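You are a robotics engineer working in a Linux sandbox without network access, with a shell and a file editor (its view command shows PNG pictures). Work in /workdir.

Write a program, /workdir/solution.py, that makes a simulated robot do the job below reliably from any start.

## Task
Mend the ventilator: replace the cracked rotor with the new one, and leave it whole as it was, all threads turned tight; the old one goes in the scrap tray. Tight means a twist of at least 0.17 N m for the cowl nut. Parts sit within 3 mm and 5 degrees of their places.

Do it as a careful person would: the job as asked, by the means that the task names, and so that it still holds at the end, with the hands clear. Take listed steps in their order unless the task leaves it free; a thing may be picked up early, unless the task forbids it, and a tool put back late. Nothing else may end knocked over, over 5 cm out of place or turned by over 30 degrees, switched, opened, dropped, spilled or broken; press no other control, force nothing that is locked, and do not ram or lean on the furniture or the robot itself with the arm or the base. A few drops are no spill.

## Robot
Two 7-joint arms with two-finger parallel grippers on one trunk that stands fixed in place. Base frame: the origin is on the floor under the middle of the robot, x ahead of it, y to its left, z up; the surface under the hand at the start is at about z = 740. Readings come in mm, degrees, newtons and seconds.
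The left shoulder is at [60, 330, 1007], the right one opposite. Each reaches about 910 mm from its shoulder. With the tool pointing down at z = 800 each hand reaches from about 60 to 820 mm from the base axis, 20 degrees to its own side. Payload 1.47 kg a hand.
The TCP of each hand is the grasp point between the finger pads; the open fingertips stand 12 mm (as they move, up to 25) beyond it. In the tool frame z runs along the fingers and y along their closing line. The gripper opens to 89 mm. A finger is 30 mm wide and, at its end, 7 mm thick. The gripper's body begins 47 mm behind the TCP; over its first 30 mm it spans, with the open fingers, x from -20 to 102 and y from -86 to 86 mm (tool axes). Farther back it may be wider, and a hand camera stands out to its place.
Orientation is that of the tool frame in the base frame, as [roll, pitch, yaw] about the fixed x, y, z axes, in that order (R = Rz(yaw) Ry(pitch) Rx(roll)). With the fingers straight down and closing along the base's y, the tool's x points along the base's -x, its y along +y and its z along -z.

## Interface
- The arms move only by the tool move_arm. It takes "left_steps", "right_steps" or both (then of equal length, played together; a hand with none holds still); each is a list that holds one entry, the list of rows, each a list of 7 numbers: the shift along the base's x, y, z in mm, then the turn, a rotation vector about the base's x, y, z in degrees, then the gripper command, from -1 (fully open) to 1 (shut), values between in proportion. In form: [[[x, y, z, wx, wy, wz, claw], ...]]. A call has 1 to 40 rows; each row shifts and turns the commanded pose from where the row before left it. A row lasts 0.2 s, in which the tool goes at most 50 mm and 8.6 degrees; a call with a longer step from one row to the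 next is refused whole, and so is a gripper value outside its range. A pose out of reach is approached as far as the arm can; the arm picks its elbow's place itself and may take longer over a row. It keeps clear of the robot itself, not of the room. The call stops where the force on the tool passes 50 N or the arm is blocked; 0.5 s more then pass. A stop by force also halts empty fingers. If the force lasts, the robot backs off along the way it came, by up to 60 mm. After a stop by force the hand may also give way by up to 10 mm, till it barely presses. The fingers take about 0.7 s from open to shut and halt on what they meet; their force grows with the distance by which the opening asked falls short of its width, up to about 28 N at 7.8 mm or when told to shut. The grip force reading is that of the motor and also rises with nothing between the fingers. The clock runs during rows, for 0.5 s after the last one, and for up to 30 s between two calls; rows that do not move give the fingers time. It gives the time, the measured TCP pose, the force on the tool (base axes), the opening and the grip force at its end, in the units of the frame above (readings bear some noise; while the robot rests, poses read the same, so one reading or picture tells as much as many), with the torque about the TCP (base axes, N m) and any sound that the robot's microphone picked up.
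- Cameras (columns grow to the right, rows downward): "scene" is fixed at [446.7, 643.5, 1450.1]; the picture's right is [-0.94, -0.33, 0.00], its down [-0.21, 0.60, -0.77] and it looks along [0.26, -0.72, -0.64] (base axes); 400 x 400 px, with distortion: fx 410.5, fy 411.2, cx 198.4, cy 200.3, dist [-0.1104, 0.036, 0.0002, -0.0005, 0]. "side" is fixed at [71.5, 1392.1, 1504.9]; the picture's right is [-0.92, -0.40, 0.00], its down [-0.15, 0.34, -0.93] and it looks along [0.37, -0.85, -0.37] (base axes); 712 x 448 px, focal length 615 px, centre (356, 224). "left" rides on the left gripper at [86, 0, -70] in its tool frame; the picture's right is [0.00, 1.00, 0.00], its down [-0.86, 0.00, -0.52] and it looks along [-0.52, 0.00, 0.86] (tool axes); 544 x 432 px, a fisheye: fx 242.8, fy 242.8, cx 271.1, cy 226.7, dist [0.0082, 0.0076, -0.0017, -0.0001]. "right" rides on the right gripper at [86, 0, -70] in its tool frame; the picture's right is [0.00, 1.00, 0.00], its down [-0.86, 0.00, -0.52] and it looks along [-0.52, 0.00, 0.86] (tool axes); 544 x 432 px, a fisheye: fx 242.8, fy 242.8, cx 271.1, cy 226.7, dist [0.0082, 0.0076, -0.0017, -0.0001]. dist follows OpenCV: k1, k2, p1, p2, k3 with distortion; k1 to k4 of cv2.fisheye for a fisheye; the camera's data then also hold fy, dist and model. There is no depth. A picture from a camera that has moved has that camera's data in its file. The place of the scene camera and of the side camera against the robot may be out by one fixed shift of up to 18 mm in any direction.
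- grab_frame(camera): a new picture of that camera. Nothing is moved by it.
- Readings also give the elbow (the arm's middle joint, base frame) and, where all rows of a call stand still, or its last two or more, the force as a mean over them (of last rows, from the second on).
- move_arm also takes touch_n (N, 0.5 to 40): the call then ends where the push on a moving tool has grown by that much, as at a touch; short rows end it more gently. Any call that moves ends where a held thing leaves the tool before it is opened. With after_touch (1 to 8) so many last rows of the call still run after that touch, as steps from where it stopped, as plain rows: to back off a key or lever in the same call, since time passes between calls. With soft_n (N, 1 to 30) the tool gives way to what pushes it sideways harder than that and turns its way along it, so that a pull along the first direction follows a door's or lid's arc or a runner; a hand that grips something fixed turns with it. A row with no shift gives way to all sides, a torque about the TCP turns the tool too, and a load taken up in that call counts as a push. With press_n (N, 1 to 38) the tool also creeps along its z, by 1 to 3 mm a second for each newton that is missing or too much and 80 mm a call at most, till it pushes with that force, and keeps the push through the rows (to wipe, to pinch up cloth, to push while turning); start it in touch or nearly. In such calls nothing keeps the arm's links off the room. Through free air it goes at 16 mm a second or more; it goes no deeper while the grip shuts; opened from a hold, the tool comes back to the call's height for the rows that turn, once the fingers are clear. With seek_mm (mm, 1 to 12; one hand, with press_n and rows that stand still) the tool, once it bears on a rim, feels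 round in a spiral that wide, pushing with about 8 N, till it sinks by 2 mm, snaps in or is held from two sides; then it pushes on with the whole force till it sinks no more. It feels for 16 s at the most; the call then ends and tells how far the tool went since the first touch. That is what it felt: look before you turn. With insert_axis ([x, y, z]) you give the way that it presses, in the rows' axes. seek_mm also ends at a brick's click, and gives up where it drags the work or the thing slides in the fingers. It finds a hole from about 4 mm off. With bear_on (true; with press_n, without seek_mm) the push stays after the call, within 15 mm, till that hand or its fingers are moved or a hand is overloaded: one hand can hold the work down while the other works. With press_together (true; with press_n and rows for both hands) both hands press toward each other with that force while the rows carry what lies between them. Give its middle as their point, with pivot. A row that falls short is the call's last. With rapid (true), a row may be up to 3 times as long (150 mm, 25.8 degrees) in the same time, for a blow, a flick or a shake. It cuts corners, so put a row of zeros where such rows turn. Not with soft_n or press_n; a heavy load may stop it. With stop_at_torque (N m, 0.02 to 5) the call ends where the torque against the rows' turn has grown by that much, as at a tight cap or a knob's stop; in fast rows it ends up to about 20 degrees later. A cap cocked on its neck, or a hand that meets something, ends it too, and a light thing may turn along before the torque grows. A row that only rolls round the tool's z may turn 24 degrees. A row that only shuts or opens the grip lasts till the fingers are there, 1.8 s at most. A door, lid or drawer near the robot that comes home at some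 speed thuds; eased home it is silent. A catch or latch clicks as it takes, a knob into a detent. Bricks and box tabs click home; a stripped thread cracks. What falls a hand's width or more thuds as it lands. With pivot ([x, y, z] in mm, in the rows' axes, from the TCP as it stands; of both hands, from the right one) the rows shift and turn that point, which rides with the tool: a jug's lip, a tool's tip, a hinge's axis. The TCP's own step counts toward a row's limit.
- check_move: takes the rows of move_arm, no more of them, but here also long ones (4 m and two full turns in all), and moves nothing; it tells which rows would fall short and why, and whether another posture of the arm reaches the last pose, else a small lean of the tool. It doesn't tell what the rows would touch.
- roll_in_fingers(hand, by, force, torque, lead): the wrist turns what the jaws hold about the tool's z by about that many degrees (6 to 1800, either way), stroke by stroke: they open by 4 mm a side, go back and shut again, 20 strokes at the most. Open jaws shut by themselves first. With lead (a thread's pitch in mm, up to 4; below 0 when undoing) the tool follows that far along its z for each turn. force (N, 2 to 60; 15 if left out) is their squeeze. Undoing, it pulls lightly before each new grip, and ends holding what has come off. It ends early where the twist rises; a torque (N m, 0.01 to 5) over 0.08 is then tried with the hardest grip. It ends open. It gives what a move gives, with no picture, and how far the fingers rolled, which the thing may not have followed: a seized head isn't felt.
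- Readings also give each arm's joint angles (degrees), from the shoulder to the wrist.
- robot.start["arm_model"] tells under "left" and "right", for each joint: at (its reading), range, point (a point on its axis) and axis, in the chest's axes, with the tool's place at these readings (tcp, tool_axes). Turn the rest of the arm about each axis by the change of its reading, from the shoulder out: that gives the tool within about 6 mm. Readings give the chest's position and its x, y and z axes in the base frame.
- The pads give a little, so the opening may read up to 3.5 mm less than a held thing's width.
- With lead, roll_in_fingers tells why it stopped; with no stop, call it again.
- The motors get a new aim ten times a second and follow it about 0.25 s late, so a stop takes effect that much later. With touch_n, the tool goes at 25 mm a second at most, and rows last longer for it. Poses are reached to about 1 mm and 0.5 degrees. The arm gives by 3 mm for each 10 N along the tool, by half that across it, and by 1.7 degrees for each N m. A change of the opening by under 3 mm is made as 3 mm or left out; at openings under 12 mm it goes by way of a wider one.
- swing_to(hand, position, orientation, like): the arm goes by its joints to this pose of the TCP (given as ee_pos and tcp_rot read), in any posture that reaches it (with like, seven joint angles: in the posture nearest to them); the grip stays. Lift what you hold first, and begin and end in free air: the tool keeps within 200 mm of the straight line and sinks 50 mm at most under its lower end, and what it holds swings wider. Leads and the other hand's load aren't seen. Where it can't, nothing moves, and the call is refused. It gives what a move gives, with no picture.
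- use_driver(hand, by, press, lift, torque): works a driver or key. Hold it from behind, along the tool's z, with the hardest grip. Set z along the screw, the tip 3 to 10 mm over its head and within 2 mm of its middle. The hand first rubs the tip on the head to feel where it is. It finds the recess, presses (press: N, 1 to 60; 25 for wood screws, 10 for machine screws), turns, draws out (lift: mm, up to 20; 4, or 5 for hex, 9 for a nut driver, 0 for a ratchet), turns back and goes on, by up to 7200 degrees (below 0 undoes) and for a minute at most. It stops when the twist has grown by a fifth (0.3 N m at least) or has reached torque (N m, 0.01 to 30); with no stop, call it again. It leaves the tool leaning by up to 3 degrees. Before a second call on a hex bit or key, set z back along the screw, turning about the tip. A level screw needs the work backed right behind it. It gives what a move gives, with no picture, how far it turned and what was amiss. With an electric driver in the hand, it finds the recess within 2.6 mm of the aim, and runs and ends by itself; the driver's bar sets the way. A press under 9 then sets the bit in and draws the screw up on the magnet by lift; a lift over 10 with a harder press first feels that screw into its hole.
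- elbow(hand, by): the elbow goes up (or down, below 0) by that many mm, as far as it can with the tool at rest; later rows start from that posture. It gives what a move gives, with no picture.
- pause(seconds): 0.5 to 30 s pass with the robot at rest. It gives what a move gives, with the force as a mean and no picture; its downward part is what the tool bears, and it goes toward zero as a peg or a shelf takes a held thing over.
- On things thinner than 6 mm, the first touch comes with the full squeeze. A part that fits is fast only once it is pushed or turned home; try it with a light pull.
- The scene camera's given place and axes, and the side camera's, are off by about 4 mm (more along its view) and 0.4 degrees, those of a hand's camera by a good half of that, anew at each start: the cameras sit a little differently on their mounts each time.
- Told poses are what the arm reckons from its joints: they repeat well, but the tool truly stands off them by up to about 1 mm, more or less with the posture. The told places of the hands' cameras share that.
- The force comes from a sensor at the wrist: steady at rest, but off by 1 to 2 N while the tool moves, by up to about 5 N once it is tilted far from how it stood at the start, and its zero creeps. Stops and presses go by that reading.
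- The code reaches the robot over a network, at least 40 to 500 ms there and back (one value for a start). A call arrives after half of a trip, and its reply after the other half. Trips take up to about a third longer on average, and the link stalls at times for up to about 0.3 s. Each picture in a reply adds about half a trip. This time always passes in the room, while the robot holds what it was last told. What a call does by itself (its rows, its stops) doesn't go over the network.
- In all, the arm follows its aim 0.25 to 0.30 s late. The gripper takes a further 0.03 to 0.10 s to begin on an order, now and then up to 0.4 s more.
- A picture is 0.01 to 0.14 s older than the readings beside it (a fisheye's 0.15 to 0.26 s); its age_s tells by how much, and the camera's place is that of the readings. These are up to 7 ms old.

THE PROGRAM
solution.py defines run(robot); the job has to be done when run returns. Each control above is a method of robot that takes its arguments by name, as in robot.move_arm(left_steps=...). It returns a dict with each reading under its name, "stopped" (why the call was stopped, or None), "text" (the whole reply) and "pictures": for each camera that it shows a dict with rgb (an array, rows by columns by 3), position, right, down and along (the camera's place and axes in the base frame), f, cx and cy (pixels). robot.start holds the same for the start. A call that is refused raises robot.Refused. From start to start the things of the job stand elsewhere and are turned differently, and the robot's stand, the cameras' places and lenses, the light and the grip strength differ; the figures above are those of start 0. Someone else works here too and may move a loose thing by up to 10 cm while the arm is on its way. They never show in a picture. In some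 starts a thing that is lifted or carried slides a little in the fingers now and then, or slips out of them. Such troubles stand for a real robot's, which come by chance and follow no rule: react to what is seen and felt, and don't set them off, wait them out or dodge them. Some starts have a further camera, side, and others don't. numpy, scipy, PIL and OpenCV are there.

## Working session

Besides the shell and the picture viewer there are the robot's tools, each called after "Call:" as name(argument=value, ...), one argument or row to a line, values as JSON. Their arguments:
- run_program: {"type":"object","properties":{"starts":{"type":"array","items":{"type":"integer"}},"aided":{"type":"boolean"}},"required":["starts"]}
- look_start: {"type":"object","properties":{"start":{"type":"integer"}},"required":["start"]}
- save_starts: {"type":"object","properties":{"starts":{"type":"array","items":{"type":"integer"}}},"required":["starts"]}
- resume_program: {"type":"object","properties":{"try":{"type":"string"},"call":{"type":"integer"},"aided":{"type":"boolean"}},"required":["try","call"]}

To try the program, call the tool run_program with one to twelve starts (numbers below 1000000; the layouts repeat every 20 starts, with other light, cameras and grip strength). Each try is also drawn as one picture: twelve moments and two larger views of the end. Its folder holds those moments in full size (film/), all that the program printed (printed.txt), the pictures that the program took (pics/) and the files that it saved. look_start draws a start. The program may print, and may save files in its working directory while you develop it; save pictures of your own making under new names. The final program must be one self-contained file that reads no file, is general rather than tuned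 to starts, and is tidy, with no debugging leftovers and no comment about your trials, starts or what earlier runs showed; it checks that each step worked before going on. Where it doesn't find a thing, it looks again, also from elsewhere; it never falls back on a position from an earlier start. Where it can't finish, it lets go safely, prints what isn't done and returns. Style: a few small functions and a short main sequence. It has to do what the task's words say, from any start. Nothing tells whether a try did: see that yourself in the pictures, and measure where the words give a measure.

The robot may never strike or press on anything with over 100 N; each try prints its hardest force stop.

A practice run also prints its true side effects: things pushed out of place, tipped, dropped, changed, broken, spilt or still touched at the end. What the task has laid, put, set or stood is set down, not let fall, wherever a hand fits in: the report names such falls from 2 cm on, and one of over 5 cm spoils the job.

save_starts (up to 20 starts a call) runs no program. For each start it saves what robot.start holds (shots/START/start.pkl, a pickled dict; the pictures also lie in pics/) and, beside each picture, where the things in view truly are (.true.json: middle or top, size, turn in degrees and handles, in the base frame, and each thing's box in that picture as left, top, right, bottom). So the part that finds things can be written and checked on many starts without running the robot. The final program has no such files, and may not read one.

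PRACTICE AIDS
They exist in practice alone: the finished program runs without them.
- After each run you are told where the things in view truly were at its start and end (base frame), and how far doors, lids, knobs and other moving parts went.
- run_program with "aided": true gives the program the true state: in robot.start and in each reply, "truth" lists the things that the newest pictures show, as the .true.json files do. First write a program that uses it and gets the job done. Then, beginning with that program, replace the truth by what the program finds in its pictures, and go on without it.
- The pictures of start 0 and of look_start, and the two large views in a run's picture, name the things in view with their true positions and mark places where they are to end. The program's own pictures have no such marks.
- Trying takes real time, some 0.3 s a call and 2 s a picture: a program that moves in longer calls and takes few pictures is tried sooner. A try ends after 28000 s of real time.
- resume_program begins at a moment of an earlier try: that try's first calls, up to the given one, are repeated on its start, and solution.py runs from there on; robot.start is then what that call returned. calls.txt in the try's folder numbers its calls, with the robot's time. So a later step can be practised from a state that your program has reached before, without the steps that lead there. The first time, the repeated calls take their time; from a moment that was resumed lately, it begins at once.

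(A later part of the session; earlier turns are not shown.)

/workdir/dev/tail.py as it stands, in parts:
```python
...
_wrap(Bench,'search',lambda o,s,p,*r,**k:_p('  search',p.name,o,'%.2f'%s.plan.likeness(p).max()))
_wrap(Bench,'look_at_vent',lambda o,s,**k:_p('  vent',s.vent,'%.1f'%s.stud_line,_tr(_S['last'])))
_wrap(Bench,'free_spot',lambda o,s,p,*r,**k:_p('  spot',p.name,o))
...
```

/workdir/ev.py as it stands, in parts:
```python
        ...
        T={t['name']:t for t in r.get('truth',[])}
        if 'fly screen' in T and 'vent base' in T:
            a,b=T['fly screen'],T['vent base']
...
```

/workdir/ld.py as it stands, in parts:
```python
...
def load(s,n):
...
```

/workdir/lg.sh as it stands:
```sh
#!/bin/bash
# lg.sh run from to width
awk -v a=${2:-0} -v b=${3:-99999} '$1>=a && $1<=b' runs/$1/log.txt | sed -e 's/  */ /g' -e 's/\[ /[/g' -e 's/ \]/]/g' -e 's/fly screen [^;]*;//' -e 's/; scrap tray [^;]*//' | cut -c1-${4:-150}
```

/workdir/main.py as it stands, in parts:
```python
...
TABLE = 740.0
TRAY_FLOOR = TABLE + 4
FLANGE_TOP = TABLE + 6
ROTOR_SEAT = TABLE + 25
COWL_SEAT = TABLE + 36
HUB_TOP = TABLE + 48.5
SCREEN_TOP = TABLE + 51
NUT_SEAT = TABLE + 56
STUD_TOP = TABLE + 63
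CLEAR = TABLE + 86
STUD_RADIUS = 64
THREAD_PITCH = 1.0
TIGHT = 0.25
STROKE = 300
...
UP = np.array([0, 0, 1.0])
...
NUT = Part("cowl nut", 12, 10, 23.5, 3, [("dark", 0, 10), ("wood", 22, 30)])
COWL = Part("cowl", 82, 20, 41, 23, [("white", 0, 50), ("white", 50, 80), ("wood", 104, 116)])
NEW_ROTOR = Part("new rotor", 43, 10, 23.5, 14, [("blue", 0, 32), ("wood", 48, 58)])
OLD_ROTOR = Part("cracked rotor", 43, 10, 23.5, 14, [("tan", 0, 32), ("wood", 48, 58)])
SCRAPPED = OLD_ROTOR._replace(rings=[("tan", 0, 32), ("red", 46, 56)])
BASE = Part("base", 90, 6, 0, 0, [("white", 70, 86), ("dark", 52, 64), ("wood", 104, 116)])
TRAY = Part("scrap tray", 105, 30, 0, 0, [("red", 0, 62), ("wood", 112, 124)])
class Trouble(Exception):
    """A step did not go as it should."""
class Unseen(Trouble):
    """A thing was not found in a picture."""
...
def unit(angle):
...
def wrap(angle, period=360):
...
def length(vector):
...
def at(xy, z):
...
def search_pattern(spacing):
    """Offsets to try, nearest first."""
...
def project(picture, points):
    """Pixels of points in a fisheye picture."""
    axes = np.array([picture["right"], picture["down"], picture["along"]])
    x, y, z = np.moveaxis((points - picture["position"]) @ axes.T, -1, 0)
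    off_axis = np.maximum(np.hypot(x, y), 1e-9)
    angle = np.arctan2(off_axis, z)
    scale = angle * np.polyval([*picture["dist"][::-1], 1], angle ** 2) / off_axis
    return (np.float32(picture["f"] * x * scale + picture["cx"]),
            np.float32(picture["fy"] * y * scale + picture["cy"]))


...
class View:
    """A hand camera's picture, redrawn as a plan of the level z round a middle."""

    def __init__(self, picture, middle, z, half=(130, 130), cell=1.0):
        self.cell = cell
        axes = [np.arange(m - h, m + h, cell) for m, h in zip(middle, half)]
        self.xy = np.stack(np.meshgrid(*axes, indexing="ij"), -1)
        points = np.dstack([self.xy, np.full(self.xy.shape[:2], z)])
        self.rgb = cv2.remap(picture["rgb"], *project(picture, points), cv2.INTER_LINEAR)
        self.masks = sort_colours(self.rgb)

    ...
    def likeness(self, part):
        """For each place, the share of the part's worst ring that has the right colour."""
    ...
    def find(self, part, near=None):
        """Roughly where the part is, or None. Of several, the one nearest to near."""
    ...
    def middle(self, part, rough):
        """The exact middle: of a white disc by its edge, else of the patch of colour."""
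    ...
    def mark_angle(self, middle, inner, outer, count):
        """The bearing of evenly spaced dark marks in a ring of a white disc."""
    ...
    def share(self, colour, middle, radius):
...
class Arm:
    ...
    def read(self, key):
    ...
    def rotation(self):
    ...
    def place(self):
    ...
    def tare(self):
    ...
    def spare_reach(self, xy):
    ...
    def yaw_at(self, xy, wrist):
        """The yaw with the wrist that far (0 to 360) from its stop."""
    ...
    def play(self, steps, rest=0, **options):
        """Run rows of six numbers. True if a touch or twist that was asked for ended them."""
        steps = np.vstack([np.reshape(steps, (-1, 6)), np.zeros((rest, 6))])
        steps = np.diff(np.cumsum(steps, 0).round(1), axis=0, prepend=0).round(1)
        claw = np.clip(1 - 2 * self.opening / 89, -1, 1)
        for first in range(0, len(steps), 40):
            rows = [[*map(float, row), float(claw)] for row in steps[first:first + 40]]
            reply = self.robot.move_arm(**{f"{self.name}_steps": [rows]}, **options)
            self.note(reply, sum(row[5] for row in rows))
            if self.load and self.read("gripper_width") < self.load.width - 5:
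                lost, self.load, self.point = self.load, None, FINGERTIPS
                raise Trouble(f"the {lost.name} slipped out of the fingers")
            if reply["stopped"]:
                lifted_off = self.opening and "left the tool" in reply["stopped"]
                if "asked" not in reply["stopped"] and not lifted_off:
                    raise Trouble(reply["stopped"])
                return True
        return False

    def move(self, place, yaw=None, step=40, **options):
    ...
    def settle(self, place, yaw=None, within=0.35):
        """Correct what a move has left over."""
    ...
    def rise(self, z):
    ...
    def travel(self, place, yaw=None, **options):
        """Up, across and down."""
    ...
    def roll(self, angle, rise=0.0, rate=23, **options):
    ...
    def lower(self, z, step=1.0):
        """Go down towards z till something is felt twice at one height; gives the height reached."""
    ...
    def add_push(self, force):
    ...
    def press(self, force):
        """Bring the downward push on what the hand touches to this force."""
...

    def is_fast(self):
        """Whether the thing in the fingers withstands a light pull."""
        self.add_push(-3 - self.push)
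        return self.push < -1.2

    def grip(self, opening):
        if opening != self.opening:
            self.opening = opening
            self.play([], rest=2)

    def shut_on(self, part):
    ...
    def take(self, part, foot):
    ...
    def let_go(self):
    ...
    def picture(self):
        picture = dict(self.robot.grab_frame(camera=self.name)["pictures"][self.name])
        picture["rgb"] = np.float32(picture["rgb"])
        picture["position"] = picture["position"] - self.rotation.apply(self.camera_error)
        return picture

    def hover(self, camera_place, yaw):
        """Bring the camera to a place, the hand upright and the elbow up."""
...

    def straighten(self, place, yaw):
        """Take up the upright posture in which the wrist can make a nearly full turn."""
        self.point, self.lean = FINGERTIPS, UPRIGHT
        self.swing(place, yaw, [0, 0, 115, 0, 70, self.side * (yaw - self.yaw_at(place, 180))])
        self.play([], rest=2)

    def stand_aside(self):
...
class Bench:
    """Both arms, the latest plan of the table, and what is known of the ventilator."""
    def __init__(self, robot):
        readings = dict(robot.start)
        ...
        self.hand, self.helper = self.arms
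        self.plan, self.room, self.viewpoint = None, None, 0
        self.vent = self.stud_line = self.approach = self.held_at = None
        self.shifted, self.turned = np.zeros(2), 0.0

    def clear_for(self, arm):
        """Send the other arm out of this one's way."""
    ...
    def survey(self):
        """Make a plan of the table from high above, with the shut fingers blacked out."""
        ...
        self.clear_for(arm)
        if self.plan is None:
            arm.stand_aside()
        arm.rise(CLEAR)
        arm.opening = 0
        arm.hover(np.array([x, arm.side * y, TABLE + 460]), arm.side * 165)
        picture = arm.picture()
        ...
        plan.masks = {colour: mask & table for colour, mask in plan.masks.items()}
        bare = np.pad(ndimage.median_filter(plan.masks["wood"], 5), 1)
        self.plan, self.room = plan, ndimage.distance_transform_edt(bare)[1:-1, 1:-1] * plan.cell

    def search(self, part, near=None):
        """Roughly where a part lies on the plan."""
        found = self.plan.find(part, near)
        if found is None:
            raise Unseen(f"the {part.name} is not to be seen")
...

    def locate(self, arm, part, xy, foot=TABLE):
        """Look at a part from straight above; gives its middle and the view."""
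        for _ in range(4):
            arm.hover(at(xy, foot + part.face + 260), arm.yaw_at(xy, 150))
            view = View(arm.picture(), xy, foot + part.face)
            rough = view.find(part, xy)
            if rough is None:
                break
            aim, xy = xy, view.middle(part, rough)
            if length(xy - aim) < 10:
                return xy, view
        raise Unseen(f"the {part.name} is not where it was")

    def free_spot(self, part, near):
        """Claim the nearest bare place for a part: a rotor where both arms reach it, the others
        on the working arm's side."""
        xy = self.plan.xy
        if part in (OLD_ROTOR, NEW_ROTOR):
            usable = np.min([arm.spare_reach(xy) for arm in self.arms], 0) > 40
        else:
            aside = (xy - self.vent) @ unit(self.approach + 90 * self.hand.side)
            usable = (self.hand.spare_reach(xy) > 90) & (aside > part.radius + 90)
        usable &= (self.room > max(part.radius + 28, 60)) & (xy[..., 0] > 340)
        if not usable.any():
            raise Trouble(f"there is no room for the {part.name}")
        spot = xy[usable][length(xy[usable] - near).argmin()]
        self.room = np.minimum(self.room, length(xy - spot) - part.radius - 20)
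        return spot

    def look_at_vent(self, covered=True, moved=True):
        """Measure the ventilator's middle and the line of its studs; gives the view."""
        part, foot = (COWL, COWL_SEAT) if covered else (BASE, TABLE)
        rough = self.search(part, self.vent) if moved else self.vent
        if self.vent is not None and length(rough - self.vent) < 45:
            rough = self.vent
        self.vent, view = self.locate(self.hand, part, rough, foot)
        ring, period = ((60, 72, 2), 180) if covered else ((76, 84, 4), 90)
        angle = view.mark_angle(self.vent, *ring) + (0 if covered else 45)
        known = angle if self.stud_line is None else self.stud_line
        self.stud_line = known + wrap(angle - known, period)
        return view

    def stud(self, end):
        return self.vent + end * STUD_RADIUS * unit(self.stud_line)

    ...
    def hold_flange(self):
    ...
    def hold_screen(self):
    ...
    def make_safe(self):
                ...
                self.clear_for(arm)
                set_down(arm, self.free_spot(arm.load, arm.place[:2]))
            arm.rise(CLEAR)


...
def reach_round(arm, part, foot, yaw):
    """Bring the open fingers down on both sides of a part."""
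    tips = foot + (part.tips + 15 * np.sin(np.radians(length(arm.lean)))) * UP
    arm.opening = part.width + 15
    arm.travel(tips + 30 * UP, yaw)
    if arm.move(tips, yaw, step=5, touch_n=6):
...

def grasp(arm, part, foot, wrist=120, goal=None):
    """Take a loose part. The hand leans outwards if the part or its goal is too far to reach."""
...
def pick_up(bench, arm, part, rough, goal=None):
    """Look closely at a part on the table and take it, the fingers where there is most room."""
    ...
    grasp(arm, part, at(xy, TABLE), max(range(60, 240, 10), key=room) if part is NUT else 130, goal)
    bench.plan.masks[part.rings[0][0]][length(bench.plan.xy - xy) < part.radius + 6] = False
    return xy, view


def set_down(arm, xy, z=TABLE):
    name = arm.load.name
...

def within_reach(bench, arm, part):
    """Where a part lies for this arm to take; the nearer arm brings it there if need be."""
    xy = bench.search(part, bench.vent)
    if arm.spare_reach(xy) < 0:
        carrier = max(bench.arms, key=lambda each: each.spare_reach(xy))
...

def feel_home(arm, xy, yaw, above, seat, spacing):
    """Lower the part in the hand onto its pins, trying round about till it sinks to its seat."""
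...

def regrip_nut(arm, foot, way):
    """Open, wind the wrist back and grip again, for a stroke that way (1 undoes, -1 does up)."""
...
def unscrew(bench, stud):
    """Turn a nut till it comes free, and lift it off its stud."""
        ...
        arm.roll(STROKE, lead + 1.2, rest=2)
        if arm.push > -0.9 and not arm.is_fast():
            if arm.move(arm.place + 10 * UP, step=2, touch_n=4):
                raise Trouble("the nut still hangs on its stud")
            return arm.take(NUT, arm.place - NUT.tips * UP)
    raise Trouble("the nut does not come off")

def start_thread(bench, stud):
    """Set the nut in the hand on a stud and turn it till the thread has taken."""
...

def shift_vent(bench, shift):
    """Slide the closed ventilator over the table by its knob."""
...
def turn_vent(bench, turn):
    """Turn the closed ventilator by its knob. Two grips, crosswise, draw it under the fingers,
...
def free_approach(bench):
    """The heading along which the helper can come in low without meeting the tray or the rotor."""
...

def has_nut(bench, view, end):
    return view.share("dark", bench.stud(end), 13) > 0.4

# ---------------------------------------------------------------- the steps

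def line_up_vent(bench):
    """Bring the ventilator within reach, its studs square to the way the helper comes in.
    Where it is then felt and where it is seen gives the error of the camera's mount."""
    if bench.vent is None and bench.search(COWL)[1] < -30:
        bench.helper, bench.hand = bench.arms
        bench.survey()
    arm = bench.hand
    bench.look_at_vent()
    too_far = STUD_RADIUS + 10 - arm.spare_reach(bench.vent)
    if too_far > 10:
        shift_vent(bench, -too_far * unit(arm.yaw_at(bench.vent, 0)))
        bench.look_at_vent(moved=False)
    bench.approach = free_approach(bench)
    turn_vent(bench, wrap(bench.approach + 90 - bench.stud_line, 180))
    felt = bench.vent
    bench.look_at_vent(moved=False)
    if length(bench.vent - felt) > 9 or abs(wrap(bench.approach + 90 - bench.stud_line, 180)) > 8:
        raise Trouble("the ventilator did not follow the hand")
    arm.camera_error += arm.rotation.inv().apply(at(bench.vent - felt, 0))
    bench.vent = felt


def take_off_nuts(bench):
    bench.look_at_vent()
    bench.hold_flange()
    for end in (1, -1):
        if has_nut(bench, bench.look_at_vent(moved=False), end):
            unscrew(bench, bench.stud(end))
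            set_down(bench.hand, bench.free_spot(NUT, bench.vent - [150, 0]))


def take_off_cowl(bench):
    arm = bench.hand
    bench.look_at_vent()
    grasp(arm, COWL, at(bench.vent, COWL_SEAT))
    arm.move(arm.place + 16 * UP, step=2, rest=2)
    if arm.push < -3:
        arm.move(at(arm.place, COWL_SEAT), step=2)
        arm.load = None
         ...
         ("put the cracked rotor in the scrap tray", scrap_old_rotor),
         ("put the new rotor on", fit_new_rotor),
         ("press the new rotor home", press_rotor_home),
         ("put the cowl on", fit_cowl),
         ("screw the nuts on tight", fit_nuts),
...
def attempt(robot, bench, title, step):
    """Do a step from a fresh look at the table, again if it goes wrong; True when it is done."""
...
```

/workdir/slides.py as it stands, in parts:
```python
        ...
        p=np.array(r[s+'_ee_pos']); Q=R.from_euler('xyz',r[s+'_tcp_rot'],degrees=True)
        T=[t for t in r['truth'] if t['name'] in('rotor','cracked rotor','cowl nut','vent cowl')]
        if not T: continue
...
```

View /workdir/runs/027_start148/film.png

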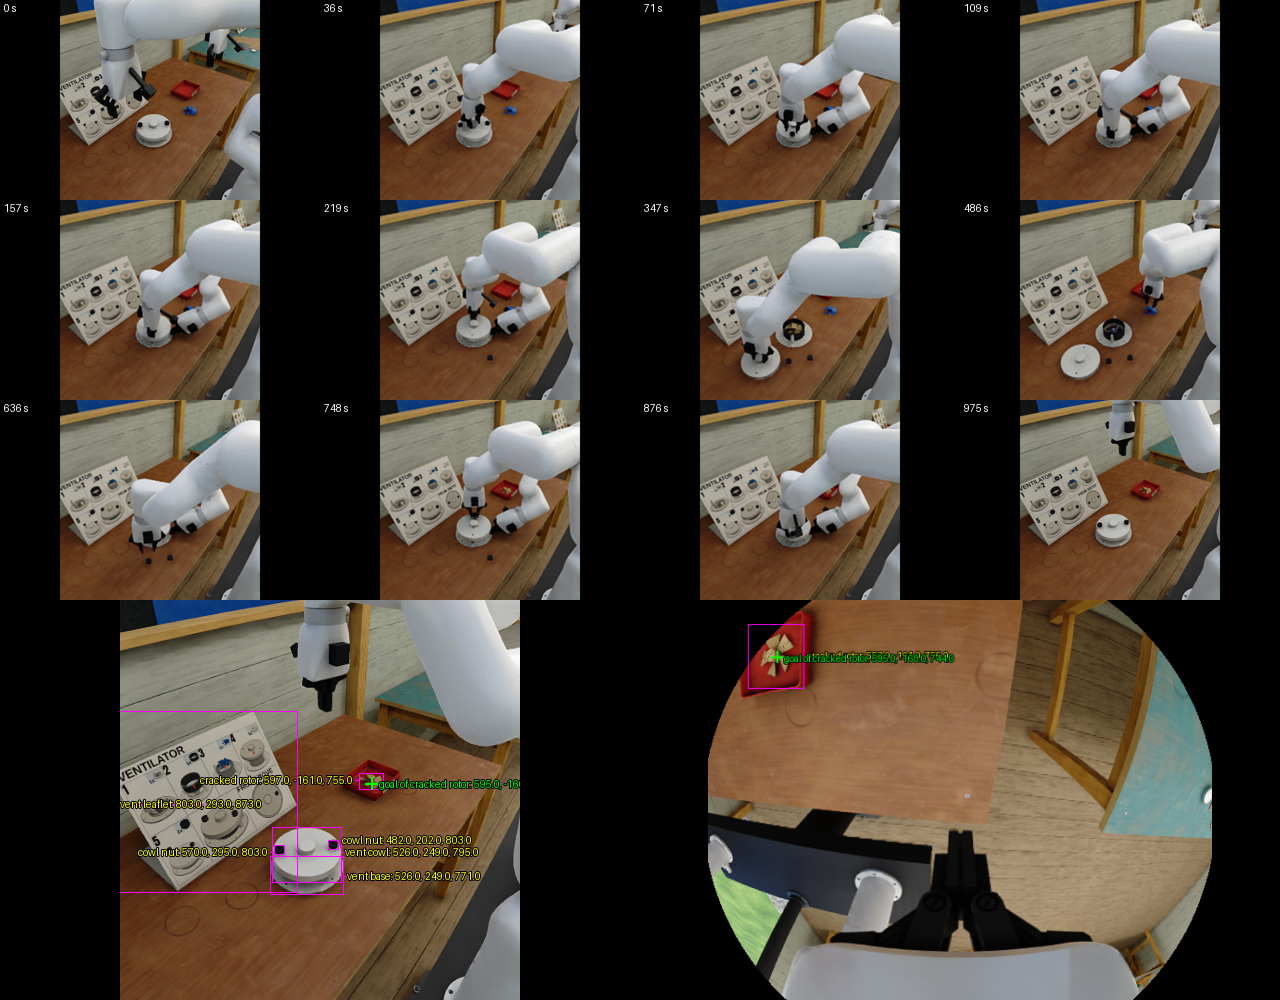

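```bash
cd /workdir && cp main.py dev/main_v2.py && python3 - <<'E'
s=open('main.py').read()
def rep(a,b):
    global s
    assert s.count(a)==1,(s.count(a),a)
    s=s.replace(a,b)
def between(a,b,new):
    global s
    assert s.count(a)==1,(s.count(a),a)
    i=s.index(a); j=s.index(b,i+1)
    s=s[:i]+new+s[j:]
rep('''COWL_SEAT = TABLE + 36
''','''SPINDLE_TOP = TABLE + 35.5
COWL_SEAT = TABLE + 36
''')
rep('CLEAR = TABLE + 86','NUT_TOP = TABLE + 71\nCLEAR = TABLE + 90')
rep('half=(130, 130)','half=(200, 200)')
between('''            if reply["stopped"]:''','''        return False''','''            if reply["stopped"]:
                why = reply["stopped"]
                jolted = f"{self.name} hand" not in why and length(steps[:, :3].sum(0)) < 15
                if not ("asked" in why or jolted and "limit" in why or self.opening and "left the tool" in why):
                    raise Trouble(why)
                return True
''')
rep('''"""Run rows of six numbers. True if a touch or twist that was asked for ended them."""''',
'''"""Run rows of six numbers. True if they ended early for a harmless reason: a touch or twist
        that was asked for, or a jolt to the other hand as a part came free."""''')
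between('''    def is_fast(self):''','''    def grip(''','''    def is_fast(self):
        """Whether the thing in the fingers withstands a light pull."""
        for _ in range(3):
            if self.push > -1.3:
                self.add_push(-2.5 - self.push)
        return self.push <= -1.3

''')
rep('''        self.plan, self.room, self.viewpoint = None, None, 0
        self.vent = self.stud_line = self.approach = self.held_at = None
''','''        self.plan, self.bare, self.viewpoint = None, None, 0
        self.vent = self.stud_line = self.approach = self.held_at = None
        self.topmost, self.nuts = COWL, []
''')
rep('''        bare = np.pad(ndimage.median_filter(plan.masks["wood"], 5), 1)
        self.plan, self.room = plan, ndimage.distance_transform_edt(bare)[1:-1, 1:-1] * plan.cell
''','''        self.plan, self.bare = plan, ndimage.median_filter(plan.masks["wood"], 5)
''')
rep('''    def straighten(self, place, yaw):''','''    def look_down(self, xy, z):
        self.hover(at(xy, z + 260), self.yaw_at(xy, 150))
        return View(self.picture(), xy, z)

    def straighten(self, place, yaw):''')
between('''    def locate(self, arm''','''    def stud(self''','''    def locate(self, arm, part, xy, foot=TABLE):
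        """Look at a part from straight above; gives its middle and the view."""
        for _ in range(4):
            view = arm.look_down(xy, foot + part.face)
            rough = view.find(part, xy)
            if rough is None or length(rough - xy) > 125:
                break
            aim, xy = xy, view.middle(part, rough)
            if length(xy - aim) < 10:
                return xy, view
        raise Unseen(f"the {part.name} is not where it was")

    def free_spot(self, part, near):
        """Claim the nearest bare place for a part: a rotor where both arms reach it, the others
        on the working arm's side, away from where the helper's wrist comes."""
        xy, aside = self.plan.xy, unit(self.approach + 90 * self.hand.side)
        room = ndimage.distance_transform_edt(np.pad(self.bare, 1))[1:-1, 1:-1] * self.plan.cell
        margins = [3 * (room - max(part.radius + 28, 60)), xy[..., 0] - 340]
        if part in (OLD_ROTOR, NEW_ROTOR):
            margins += [arm.spare_reach(xy) - 40 for arm in self.arms]
        else:
            wrist = self.vent - 150 * unit(self.approach) + 90 * aside
            margins += [self.hand.spare_reach(xy) - 90, length(xy - wrist) - 150,
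                        (xy - self.vent) @ aside - part.radius - 90]
        cost = length(xy - near) - 30 * np.minimum(margins, 0).sum(0)
        spot = xy.reshape(-1, 2)[cost.argmin()]
        self.bare &= length(xy - spot) > part.radius + 20
        return spot

    def look_at_vent(self):
        """Measure the ventilator's middle and the line of its studs, and see what is on it."""
        if self.vent is None:
            self.vent = self.search(COWL)
            if self.vent[1] < -30:
                self.helper, self.hand = self.arms
                self.clear_for(self.hand)
        if self.hand.look_down(self.vent, FLANGE_TOP).find(BASE) is None:
            self.vent, view = self.locate(self.hand, COWL, self.vent, COWL_SEAT)
            angle, period = view.mark_angle(self.vent, 60, 72, 2), 180
            self.topmost = COWL
        else:
            self.vent, view = self.locate(self.hand, BASE, self.vent)
            angle, period = view.mark_angle(self.vent, 76, 84, 4) + 45, 90
            self.topmost = next((rotor for rotor in (OLD_ROTOR, NEW_ROTOR)
                                 if view.share(rotor.rings[0][0], self.vent, 35) > 0.2), BASE)
        known = angle if self.stud_line is None else self.stud_line
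        self.stud_line = known + wrap(angle - known, period)
        self.nuts = [end for end in (1, -1)
                     if self.topmost is COWL and view.share("dark", self.stud(end), 13) > 0.4]

    def expect(self, topmost, nuts=0):
        self.look_at_vent()
        if self.topmost is not topmost or len(self.nuts) != nuts:
            raise Trouble(f"the ventilator shows its {self.topmost.name} and {len(self.nuts)} nuts")

''')
rep('''set_down(arm, self.free_spot(arm.load, arm.place[:2]))''','''set_down(arm, self.free_spot(arm.load, arm.place[:2]), slack=25)''')
rep('''    bench.plan.masks[part.rings[0][0]][length(bench.plan.xy - xy) < part.radius + 6] = False
''','''    vacated = length(bench.plan.xy - xy) < 1.2 * part.radius + 8
    bench.plan.masks[part.rings[0][0]] &= ~vacated
    bench.bare |= vacated
''')
between('''def set_down(''','''def within_reach''','''def set_down(arm, xy, z=TABLE, slack=13):
    """Let go only once the part stands, no more than slack from the height at which it should."""
    arm.travel(at(xy, z + 45), step=30)
    arm.move(at(xy, z + 12), step=5, touch_n=5)
    if abs(arm.lower(z - slack - 3, step=1.5) - z) > slack:
        raise Trouble(f"the {arm.load.name} found no footing")
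    arm.let_go()
    arm.rise(CLEAR)


''')
between('''def feel_home(''','''def regrip_nut''','''def feel_home(arm, xy, yaw, perch, seat, sway):
    """Lower the part in the hand onto its pins. As it may have slid in the fingers, it is first
    perched on them to learn its height; then it is swayed here and there till it sinks."""
    arm.travel(at(xy + [4, 0], STUD_TOP + 4), yaw, step=30)
    if not -6 < arm.lower(perch - 8, step=1.5) - perch < 18:
        raise Trouble(f"the {arm.load.name} did not find its pins")
    arm.take(arm.load, at(arm.place, perch))
    for offset in search_pattern(1.5):
        arm.move(at(arm.place, perch + 4), step=3)
        arm.settle(at(xy + offset, perch + 4), yaw)
        if arm.lower(seat - 4, step=0.7) > seat + 3:
            arm.add_push(4)
            arm.play([[0, 0, 0, 0, 0, way * sway / 4] for way in np.repeat([1, -1, -1, 1], 4)])
            arm.lower(seat - 4, step=0.7)
        if arm.place[2] < seat + 3:
            return arm.let_go()
    raise Trouble(f"the {arm.load.name} does not go on")


''')
rep('''        if arm.push > -0.9 and not arm.is_fast():
            if arm.move(arm.place + 10 * UP, step=2, touch_n=4):
                raise Trouble("the nut still hangs on its stud")
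            return arm.take''','''        if not arm.is_fast() and not arm.move(arm.place + 8 * UP, step=2, touch_n=4):
            return arm.take''')
between('''def start_thread(''','''def shift_vent''','''def start_thread(arm, stud):
    """Set the nut in the hand on a stud and turn it till the thread has taken."""
    arm.travel(at(stud, CLEAR), arm.yaw + arm.yaw_at(stud, 0) - arm.yaw_at(arm.place, 0), step=30)
    above = STUD_TOP + 11
    for offset in search_pattern(1.8):
        arm.roll(arm.yaw_at(stud, 180) + 90 - arm.yaw)
        arm.settle(at(stud + offset, above))
        if abs(arm.lower(STUD_TOP - 12, step=0.8) - STUD_TOP) > 9:
            break
        arm.tare()
        arm.add_push(3)
        arm.roll(-180, -THREAD_PITCH / 2, rate=8, stop_at_torque=0.08)
        if arm.is_fast():
            arm.add_push(2 - arm.push)
            return arm.let_go()
        above = arm.place[2] + 2
    raise Trouble("the nut does not take the thread")


def tighten(bench):
    """Turn the gripped nut on in small steps; True once it has borne the full twist twice."""
    arm, twists = bench.hand, []
    bench.helper.press(15)
    while len(twists) < 16 and sum(twist > TIGHT for twist in twists) < 2:
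        arm.roll(-2.5, rate=1.5, rest=1)
        twists.append(arm.twist)
    return sorted(twists)[-2] > 0.85 * TIGHT


def screw_down(bench, stud):
    """Run a nut down its stud and turn it tight."""
    arm, foot = bench.hand, at(stud, NUT_SEAT + 0.5)
    reach_round(arm, NUT, foot, arm.yaw_at(foot, 150))
    for _ in range(14):
        bench.helper.press(15)
        regrip_nut(arm, foot, -1)
        if arm.roll(20 - STROKE, -0.7, rate=8, stop_at_torque=0.12) and tighten(bench):
            return arm.let_go()
    raise Trouble("the nut does not come tight")


def touch_top(arm, xy, z):
    """Lay the shut fingertips on a thing; gives how much higher than z it stands."""
    arm.rise(CLEAR)
    arm.grip(0)
    arm.travel(at(xy, z + 16))
    return arm.lower(z - 8, step=1.5) - z


''')
between('''def has_nut(''','''STEPS = ''','''# ---------------------------------------------------------------- the steps

def line_up_vent(bench):
    """Bring the ventilator within reach, its studs square to the way the helper comes in.
    Where it is then felt and where it is seen gives the error of the camera's mount."""
    arm = bench.hand
    too_far = STUD_RADIUS + 10 - arm.spare_reach(bench.vent)
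    if too_far > 10:
        shift_vent(bench, -too_far * unit(arm.yaw_at(bench.vent, 0)))
        bench.look_at_vent()
    bench.approach = free_approach(bench)
    turn_vent(bench, wrap(bench.approach + 90 - bench.stud_line, 180))
    felt = bench.vent
    bench.look_at_vent()
    if length(bench.vent - felt) > 9 or abs(wrap(bench.approach + 90 - bench.stud_line, 180)) > 8:
        raise Trouble("the ventilator did not follow the hand")
    arm.camera_error += arm.rotation.inv().apply(at(bench.vent - felt, 0))


def take_off_nuts(bench):
    bench.hold_flange()
    for end in bench.nuts:
        bench.look_at_vent()
        unscrew(bench, bench.stud(end))
        set_down(bench.hand, bench.free_spot(NUT, bench.vent))
    bench.expect(COWL)


def take_off_cowl(bench):
    arm = bench.hand
    if bench.topmost is COWL:
        grasp(arm, COWL, at(bench.vent, COWL_SEAT))
        arm.move(arm.place + 16 * UP, step=2, rest=2)
        if arm.push < -3:
            arm.move(at(arm.place, COWL_SEAT), step=2)
            arm.let_go()
            raise Trouble("the base comes up with the cowl")
        set_down(arm, bench.free_spot(COWL, bench.vent))
    bench.expect(OLD_ROTOR)


def pull_old_rotor(bench):
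    if bench.topmost is not OLD_ROTOR:
        return
    arm, tray = bench.hand, bench.search(TRAY)
    if arm.spare_reach(tray) > 15:
        goal = at(bench.locate(arm, TRAY, tray)[0], TRAY_FLOOR)
    else:
        goal = at(bench.free_spot(OLD_ROTOR, (bench.vent + tray) / 2), TABLE)
    pull_off_spindle(bench)
    set_down(arm, goal[:2], goal[2])
    bench.expect(BASE)


def scrap_old_rotor(bench):
    if bench.plan.find(SCRAPPED) is not None:
        return
    tray = bench.search(TRAY)
    arm = max(bench.arms, key=lambda each: each.spare_reach(tray))
    rotor = within_reach(bench, arm, OLD_ROTOR)
    tray = bench.locate(arm, TRAY, tray)[0]
    pick_up(bench, arm, OLD_ROTOR, rotor, tray)
    set_down(arm, tray, TRAY_FLOOR)
    bench.locate(arm, SCRAPPED, tray, TRAY_FLOOR)


def fit_new_rotor(bench):
    arm = bench.hand
    if bench.topmost is BASE:
        pick_up(bench, arm, NEW_ROTOR, within_reach(bench, arm, NEW_ROTOR))
        feel_home(arm, bench.vent, arm.yaw_at(bench.vent, 130), SPINDLE_TOP, ROTOR_SEAT + 2, sway=24)
        bench.expect(NEW_ROTOR)
    press_home(arm, bench.vent)


def fit_cowl(bench):
    arm = bench.hand
    if bench.topmost is NEW_ROTOR:
        cowl, view = pick_up(bench, arm, COWL, within_reach(bench, arm, COWL))
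        yaw = arm.yaw + wrap(bench.stud_line - view.mark_angle(cowl, 60, 68, 2), 180)
        feel_home(arm, bench.vent, yaw, COWL_SEAT + 11, COWL_SEAT, sway=6)
    bench.expect(COWL)


def fit_nuts(bench):
    """Start both nuts, turn them tight, and try the first once more."""
    arm = bench.hand
    for end in {1, -1} - set(bench.nuts):
        pick_up(bench, arm, NUT, within_reach(bench, arm, NUT))
        start_thread(arm, bench.stud(end))
        bench.expect(COWL, len(bench.nuts) + 1)
    bench.hold_flange()
    for end in (-1, 1, -1):
        bench.look_at_vent()
        screw_down(bench, bench.stud(end))
        if touch_top(arm, bench.stud(end), NUT_TOP) > 2.5:
            unscrew(bench, bench.stud(end))
            raise Trouble("a nut jammed above its seat")


def put_vent_back(bench):
    turn_vent(bench, -bench.turned)
    if length(bench.shifted) > 5:
        shift_vent(bench, -bench.shifted)
    bench.expect(COWL, nuts=2)


''')
rep('''def shift_vent(''','''def pull_off_spindle(bench):
    """Pull the cracked rotor harder and harder while the helper bears on the screen's rim."""
    arm, foot = bench.hand, at(bench.vent, ROTOR_SEAT)
    yaw = arm.yaw + wrap(bench.approach + 180 - arm.yaw)
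    arm.travel(at(bench.vent, CLEAR + 130), yaw)
    bench.hold_screen()
    reach_round(arm, OLD_ROTOR, foot, yaw)
    arm.shut_on(OLD_ROTOR)
    start = arm.place[2]
    for _ in range(18):
        bench.helper.press(np.clip(8 - 1.25 * arm.push, 15, 38))
        arm.add_push(-3)
        if arm.place[2] > start + 4 and arm.push > -4:
            arm.take(OLD_ROTOR, arm.place - OLD_ROTOR.tips * UP)
            bench.clear_for(arm)
            return arm.move(at(foot, SCREEN_TOP + 5), step=4)
    raise Trouble("the cracked rotor does not come off")


def press_home(arm, xy):
    """Push the new rotor down its spindle till it snaps, and try it with a pull."""
    if abs(touch_top(arm, xy, HUB_TOP)) > 4:
        raise Trouble("the new rotor is not on its spindle")
    arm.tare()
    for force in range(10, 39, 4):
        arm.add_push(force - arm.push)
        if "snap" in arm.readings["text"]:
            break
    arm.press(0)
    arm.rise(HUB_TOP + 6)
    reach_round(arm, NEW_ROTOR, at(xy, ROTOR_SEAT), arm.yaw)
    arm.shut_on(NEW_ROTOR)
    fast = arm.is_fast()
    arm.move(at(arm.place, ROTOR_SEAT + NEW_ROTOR.tips), step=2)
    arm.let_go()
    if not fast:
        raise Trouble("the new rotor has not snapped home")


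def shift_vent(''')
rep('''         ("put the new rotor on", fit_new_rotor),
         ("press the new rotor home", press_rotor_home),
''','''         ("press the new rotor on", fit_new_rotor),
''')
rep('''            bench.survey()
            step(bench)''','''            bench.survey()
            bench.look_at_vent()
            step(bench)''')
rep('''    arm.opening = part.width + 15
    arm.travel(tips + 30 * UP, yaw)''','''    arm.rise(CLEAR)
    arm.opening = part.width + 15
    arm.travel(tips + 30 * UP, yaw)''')
rep('''    xy = bench.search(part, bench.vent)
    if arm.spare''','''    xy = bench.search(part)
    if arm.spare''')
rep('''    def search(self, part, near=None):
        """Roughly where a part lies on the plan."""
        found = self.plan.find(part, near)
''','''    def search(self, part):
        """Roughly where a loose part lies on the plan."""
        if self.vent is not None:
            self.plan.masks[part.rings[0][0]] &= length(self.plan.xy - self.vent) > 92
        found = self.plan.find(part)
''')
open('main.py','w').write(s)
s=open('dev/tail.py').read()
rep('''            bench.survey()
''','''            bench.survey(); bench.look_at_vent()
''')
rep("'%.1f'%s.stud_line,","'%.1f'%s.stud_line,s.topmost.name,s.nuts,")
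open('dev/tail.py','w').write(s)
E
python3 -m pyflakes main.py 2>/dev/null || python3 -c "import main"; grep -n "moved=\|covered\|has_nut" main.py; for s in 141 144 147; do ./lg.sh 027_start$s | grep -c "roll -280 True"; done; python3 cl.py 027_start148 37 42 26 | cut -c1-100
```

```text
3
3
3
37 67 r mo 8 [0 0 -7 0 0 0] p [441.7 189.6 765.5] F [0.1 0.4 0.6] w0 q [18 47 40 110 -131 36 -149] e
38 69 r mo 7 [-1 -2 -9 -0 0 0] p [441.6 189.5 765.3] F [-1.4 -2.3 13.6] w0 q [18 47 40 110 -132 36 -
40 71 l mo 4 [30 -3 -133 0 -0 -24] p [486.9 301.1 853.6] F [0.4 -0.3 0.4] w39 q [2 2 2 135 -0 43 -60
41 73 l mo 7 [-1 0 -30 -0 0 0] p [485.2 301.3 823.4] F [0.1 0.2 0.3] w39 q [2 5 2 137 -0 38 -59] e [
42 74 l mo 1 [1 0 0 -0 0 0] p [486.1 301.9 823.4] F [-0.1 -0.1 -0.2] w39 q [2 6 2 136 0 38 -60] e [1
```

```bash
cd /workdir && cat > ed.py <<'E'
class Ed:
    def __init__(s,f='main.py'): s.f=f; s.s=open(f).read()
    def rep(s,a,b):
        assert s.s.count(a)==1,(s.s.count(a),a)
        s.s=s.s.replace(a,b)
    def between(s,a,b,new):
        assert s.s.count(a)==1,(s.s.count(a),a)
        i=s.s.index(a); j=s.s.index(b,i+1)
        s.s=s.s[:i]+new+s.s[j:]
    def save(s): open(s.f,'w').write(s.s)
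E
python3 - <<'E'
from ed import Ed
e=Ed(); rep=e.rep
rep('''        return View(self.picture(), xy, z)
''','''        return self.picture()
''')
rep('''            view = arm.look_down(xy, foot + part.face)
''','''            view = View(arm.look_down(xy, foot + part.face), xy, foot + part.face)
''')
rep('''        if self.hand.look_down(self.vent, FLANGE_TOP).find(BASE) is None:
''','''        picture = self.hand.look_down(self.vent, NUT_SEAT if self.topmost is COWL else FLANGE_TOP)
        if View(picture, self.vent, FLANGE_TOP).find(BASE) is None:
''')
rep('''        if self.vent is not None:
            self.plan.masks[part.rings[0][0]] &= length(self.plan.xy - self.vent) > 92
''','')
rep('''        arm.tare()
        arm.add_push(3)
        arm.roll(-180''','''        arm.load = None
        arm.tare()
        arm.add_push(3)
        arm.roll(-180''')
rep('''        above = arm.place[2] + 2
''','''        arm.load, above = NUT, arm.place[2] + 2
''')
rep('''    attempt(robot, bench, "clear the hands", Bench.make_safe)''','''    attempt(robot, bench, "clear the hands", lambda _: bench.hand.stand_aside())''')
e.save()
E
cat > t.py <<'E'
import pickle,glob,numpy as np,sys,time
from main import *
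for s in (140,143,148,151):
  out=[]
  for g in sorted(glob.glob(f'runs/027_start{s}/g*.pkl')):
    r=pickle.load(open(g,'rb')); p=dict(list(r['pictures'].values())[0]); p['rgb']=np.float32(p['rgb'])
    T={t['name']:t for t in r['truth']}
    if 'vent base' not in T or p['position'][2]>1100: continue
    c=np.array(T['vent base']['centre'][:2])
    if length(np.array(p['position'][:2])-c)>20: continue
    cov=length(np.array(T['vent cowl']['centre'][:2])-c)<20 if 'vent cowl' in T else False
    t0=time.time(); v=View(p,c,FLANGE_TOP); L=v.likeness(BASE).max()
    out.append(f"{'C' if cov else 'B'}{L:.2f}"+('' if cov else f"/{v.share('tan',c,35):.2f}/{v.share('blue',c,35):.2f}/{(v.middle(BASE,v.find(BASE))-c).round(1)}"))
  print(s,*out,'%.2f'%(time.time()-t0))
E
python3 t.py; cat main.py dev/tail.py > solution.py
```

```text
140 C0.05 C0.05 C0.05 C0.05 C0.05 C0.03 B0.87/0.71/0.00/[0.9 4.3] B0.86/0.00/0.00/[0.7 3.8] 0.07
143 C0.05 C0.05 C0.05 C0.05 C0.05 C0.05 C0.05 C0.05 C0.02 B0.87/0.72/0.00/[1.3 2. ] B0.87/0.00/0.00/[1.5 2.4] B0.90/0.00/0.80/[1.5 2.4] B0.90/0.00/0.80/[1.3 2. ] 0.07
148 C0.05 C0.05 C0.05 C0.05 C0.05 C0.02 B0.82/0.71/0.00/[-1.4 -0.9] B0.80/0.00/0.00/[-1.3 -0.2] B0.82/0.00/0.79/[-1.1 -0.5] B0.85/0.00/0.79/[-0.8 -0.6] B0.85/0.00/0.79/[-0.6 -0.8] C0.02 C0.04 C0.05 C0.05 C0.05 0.03
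151 C0.05 C0.05 C0.05 C0.05 C0.07 C0.07 C0.03 B0.83/0.72/0.00/[ 0.8 -2.4] B0.81/0.00/0.00/[ 1.9 -3.2] B0.86/0.00/0.76/[ 1.1 -3. ] B0.85/0.00/0.75/[ 1.5 -3.2] C0.03 C0.07 C0.03 C0.07 C0.07 C0.07 C0.05 0.03
```

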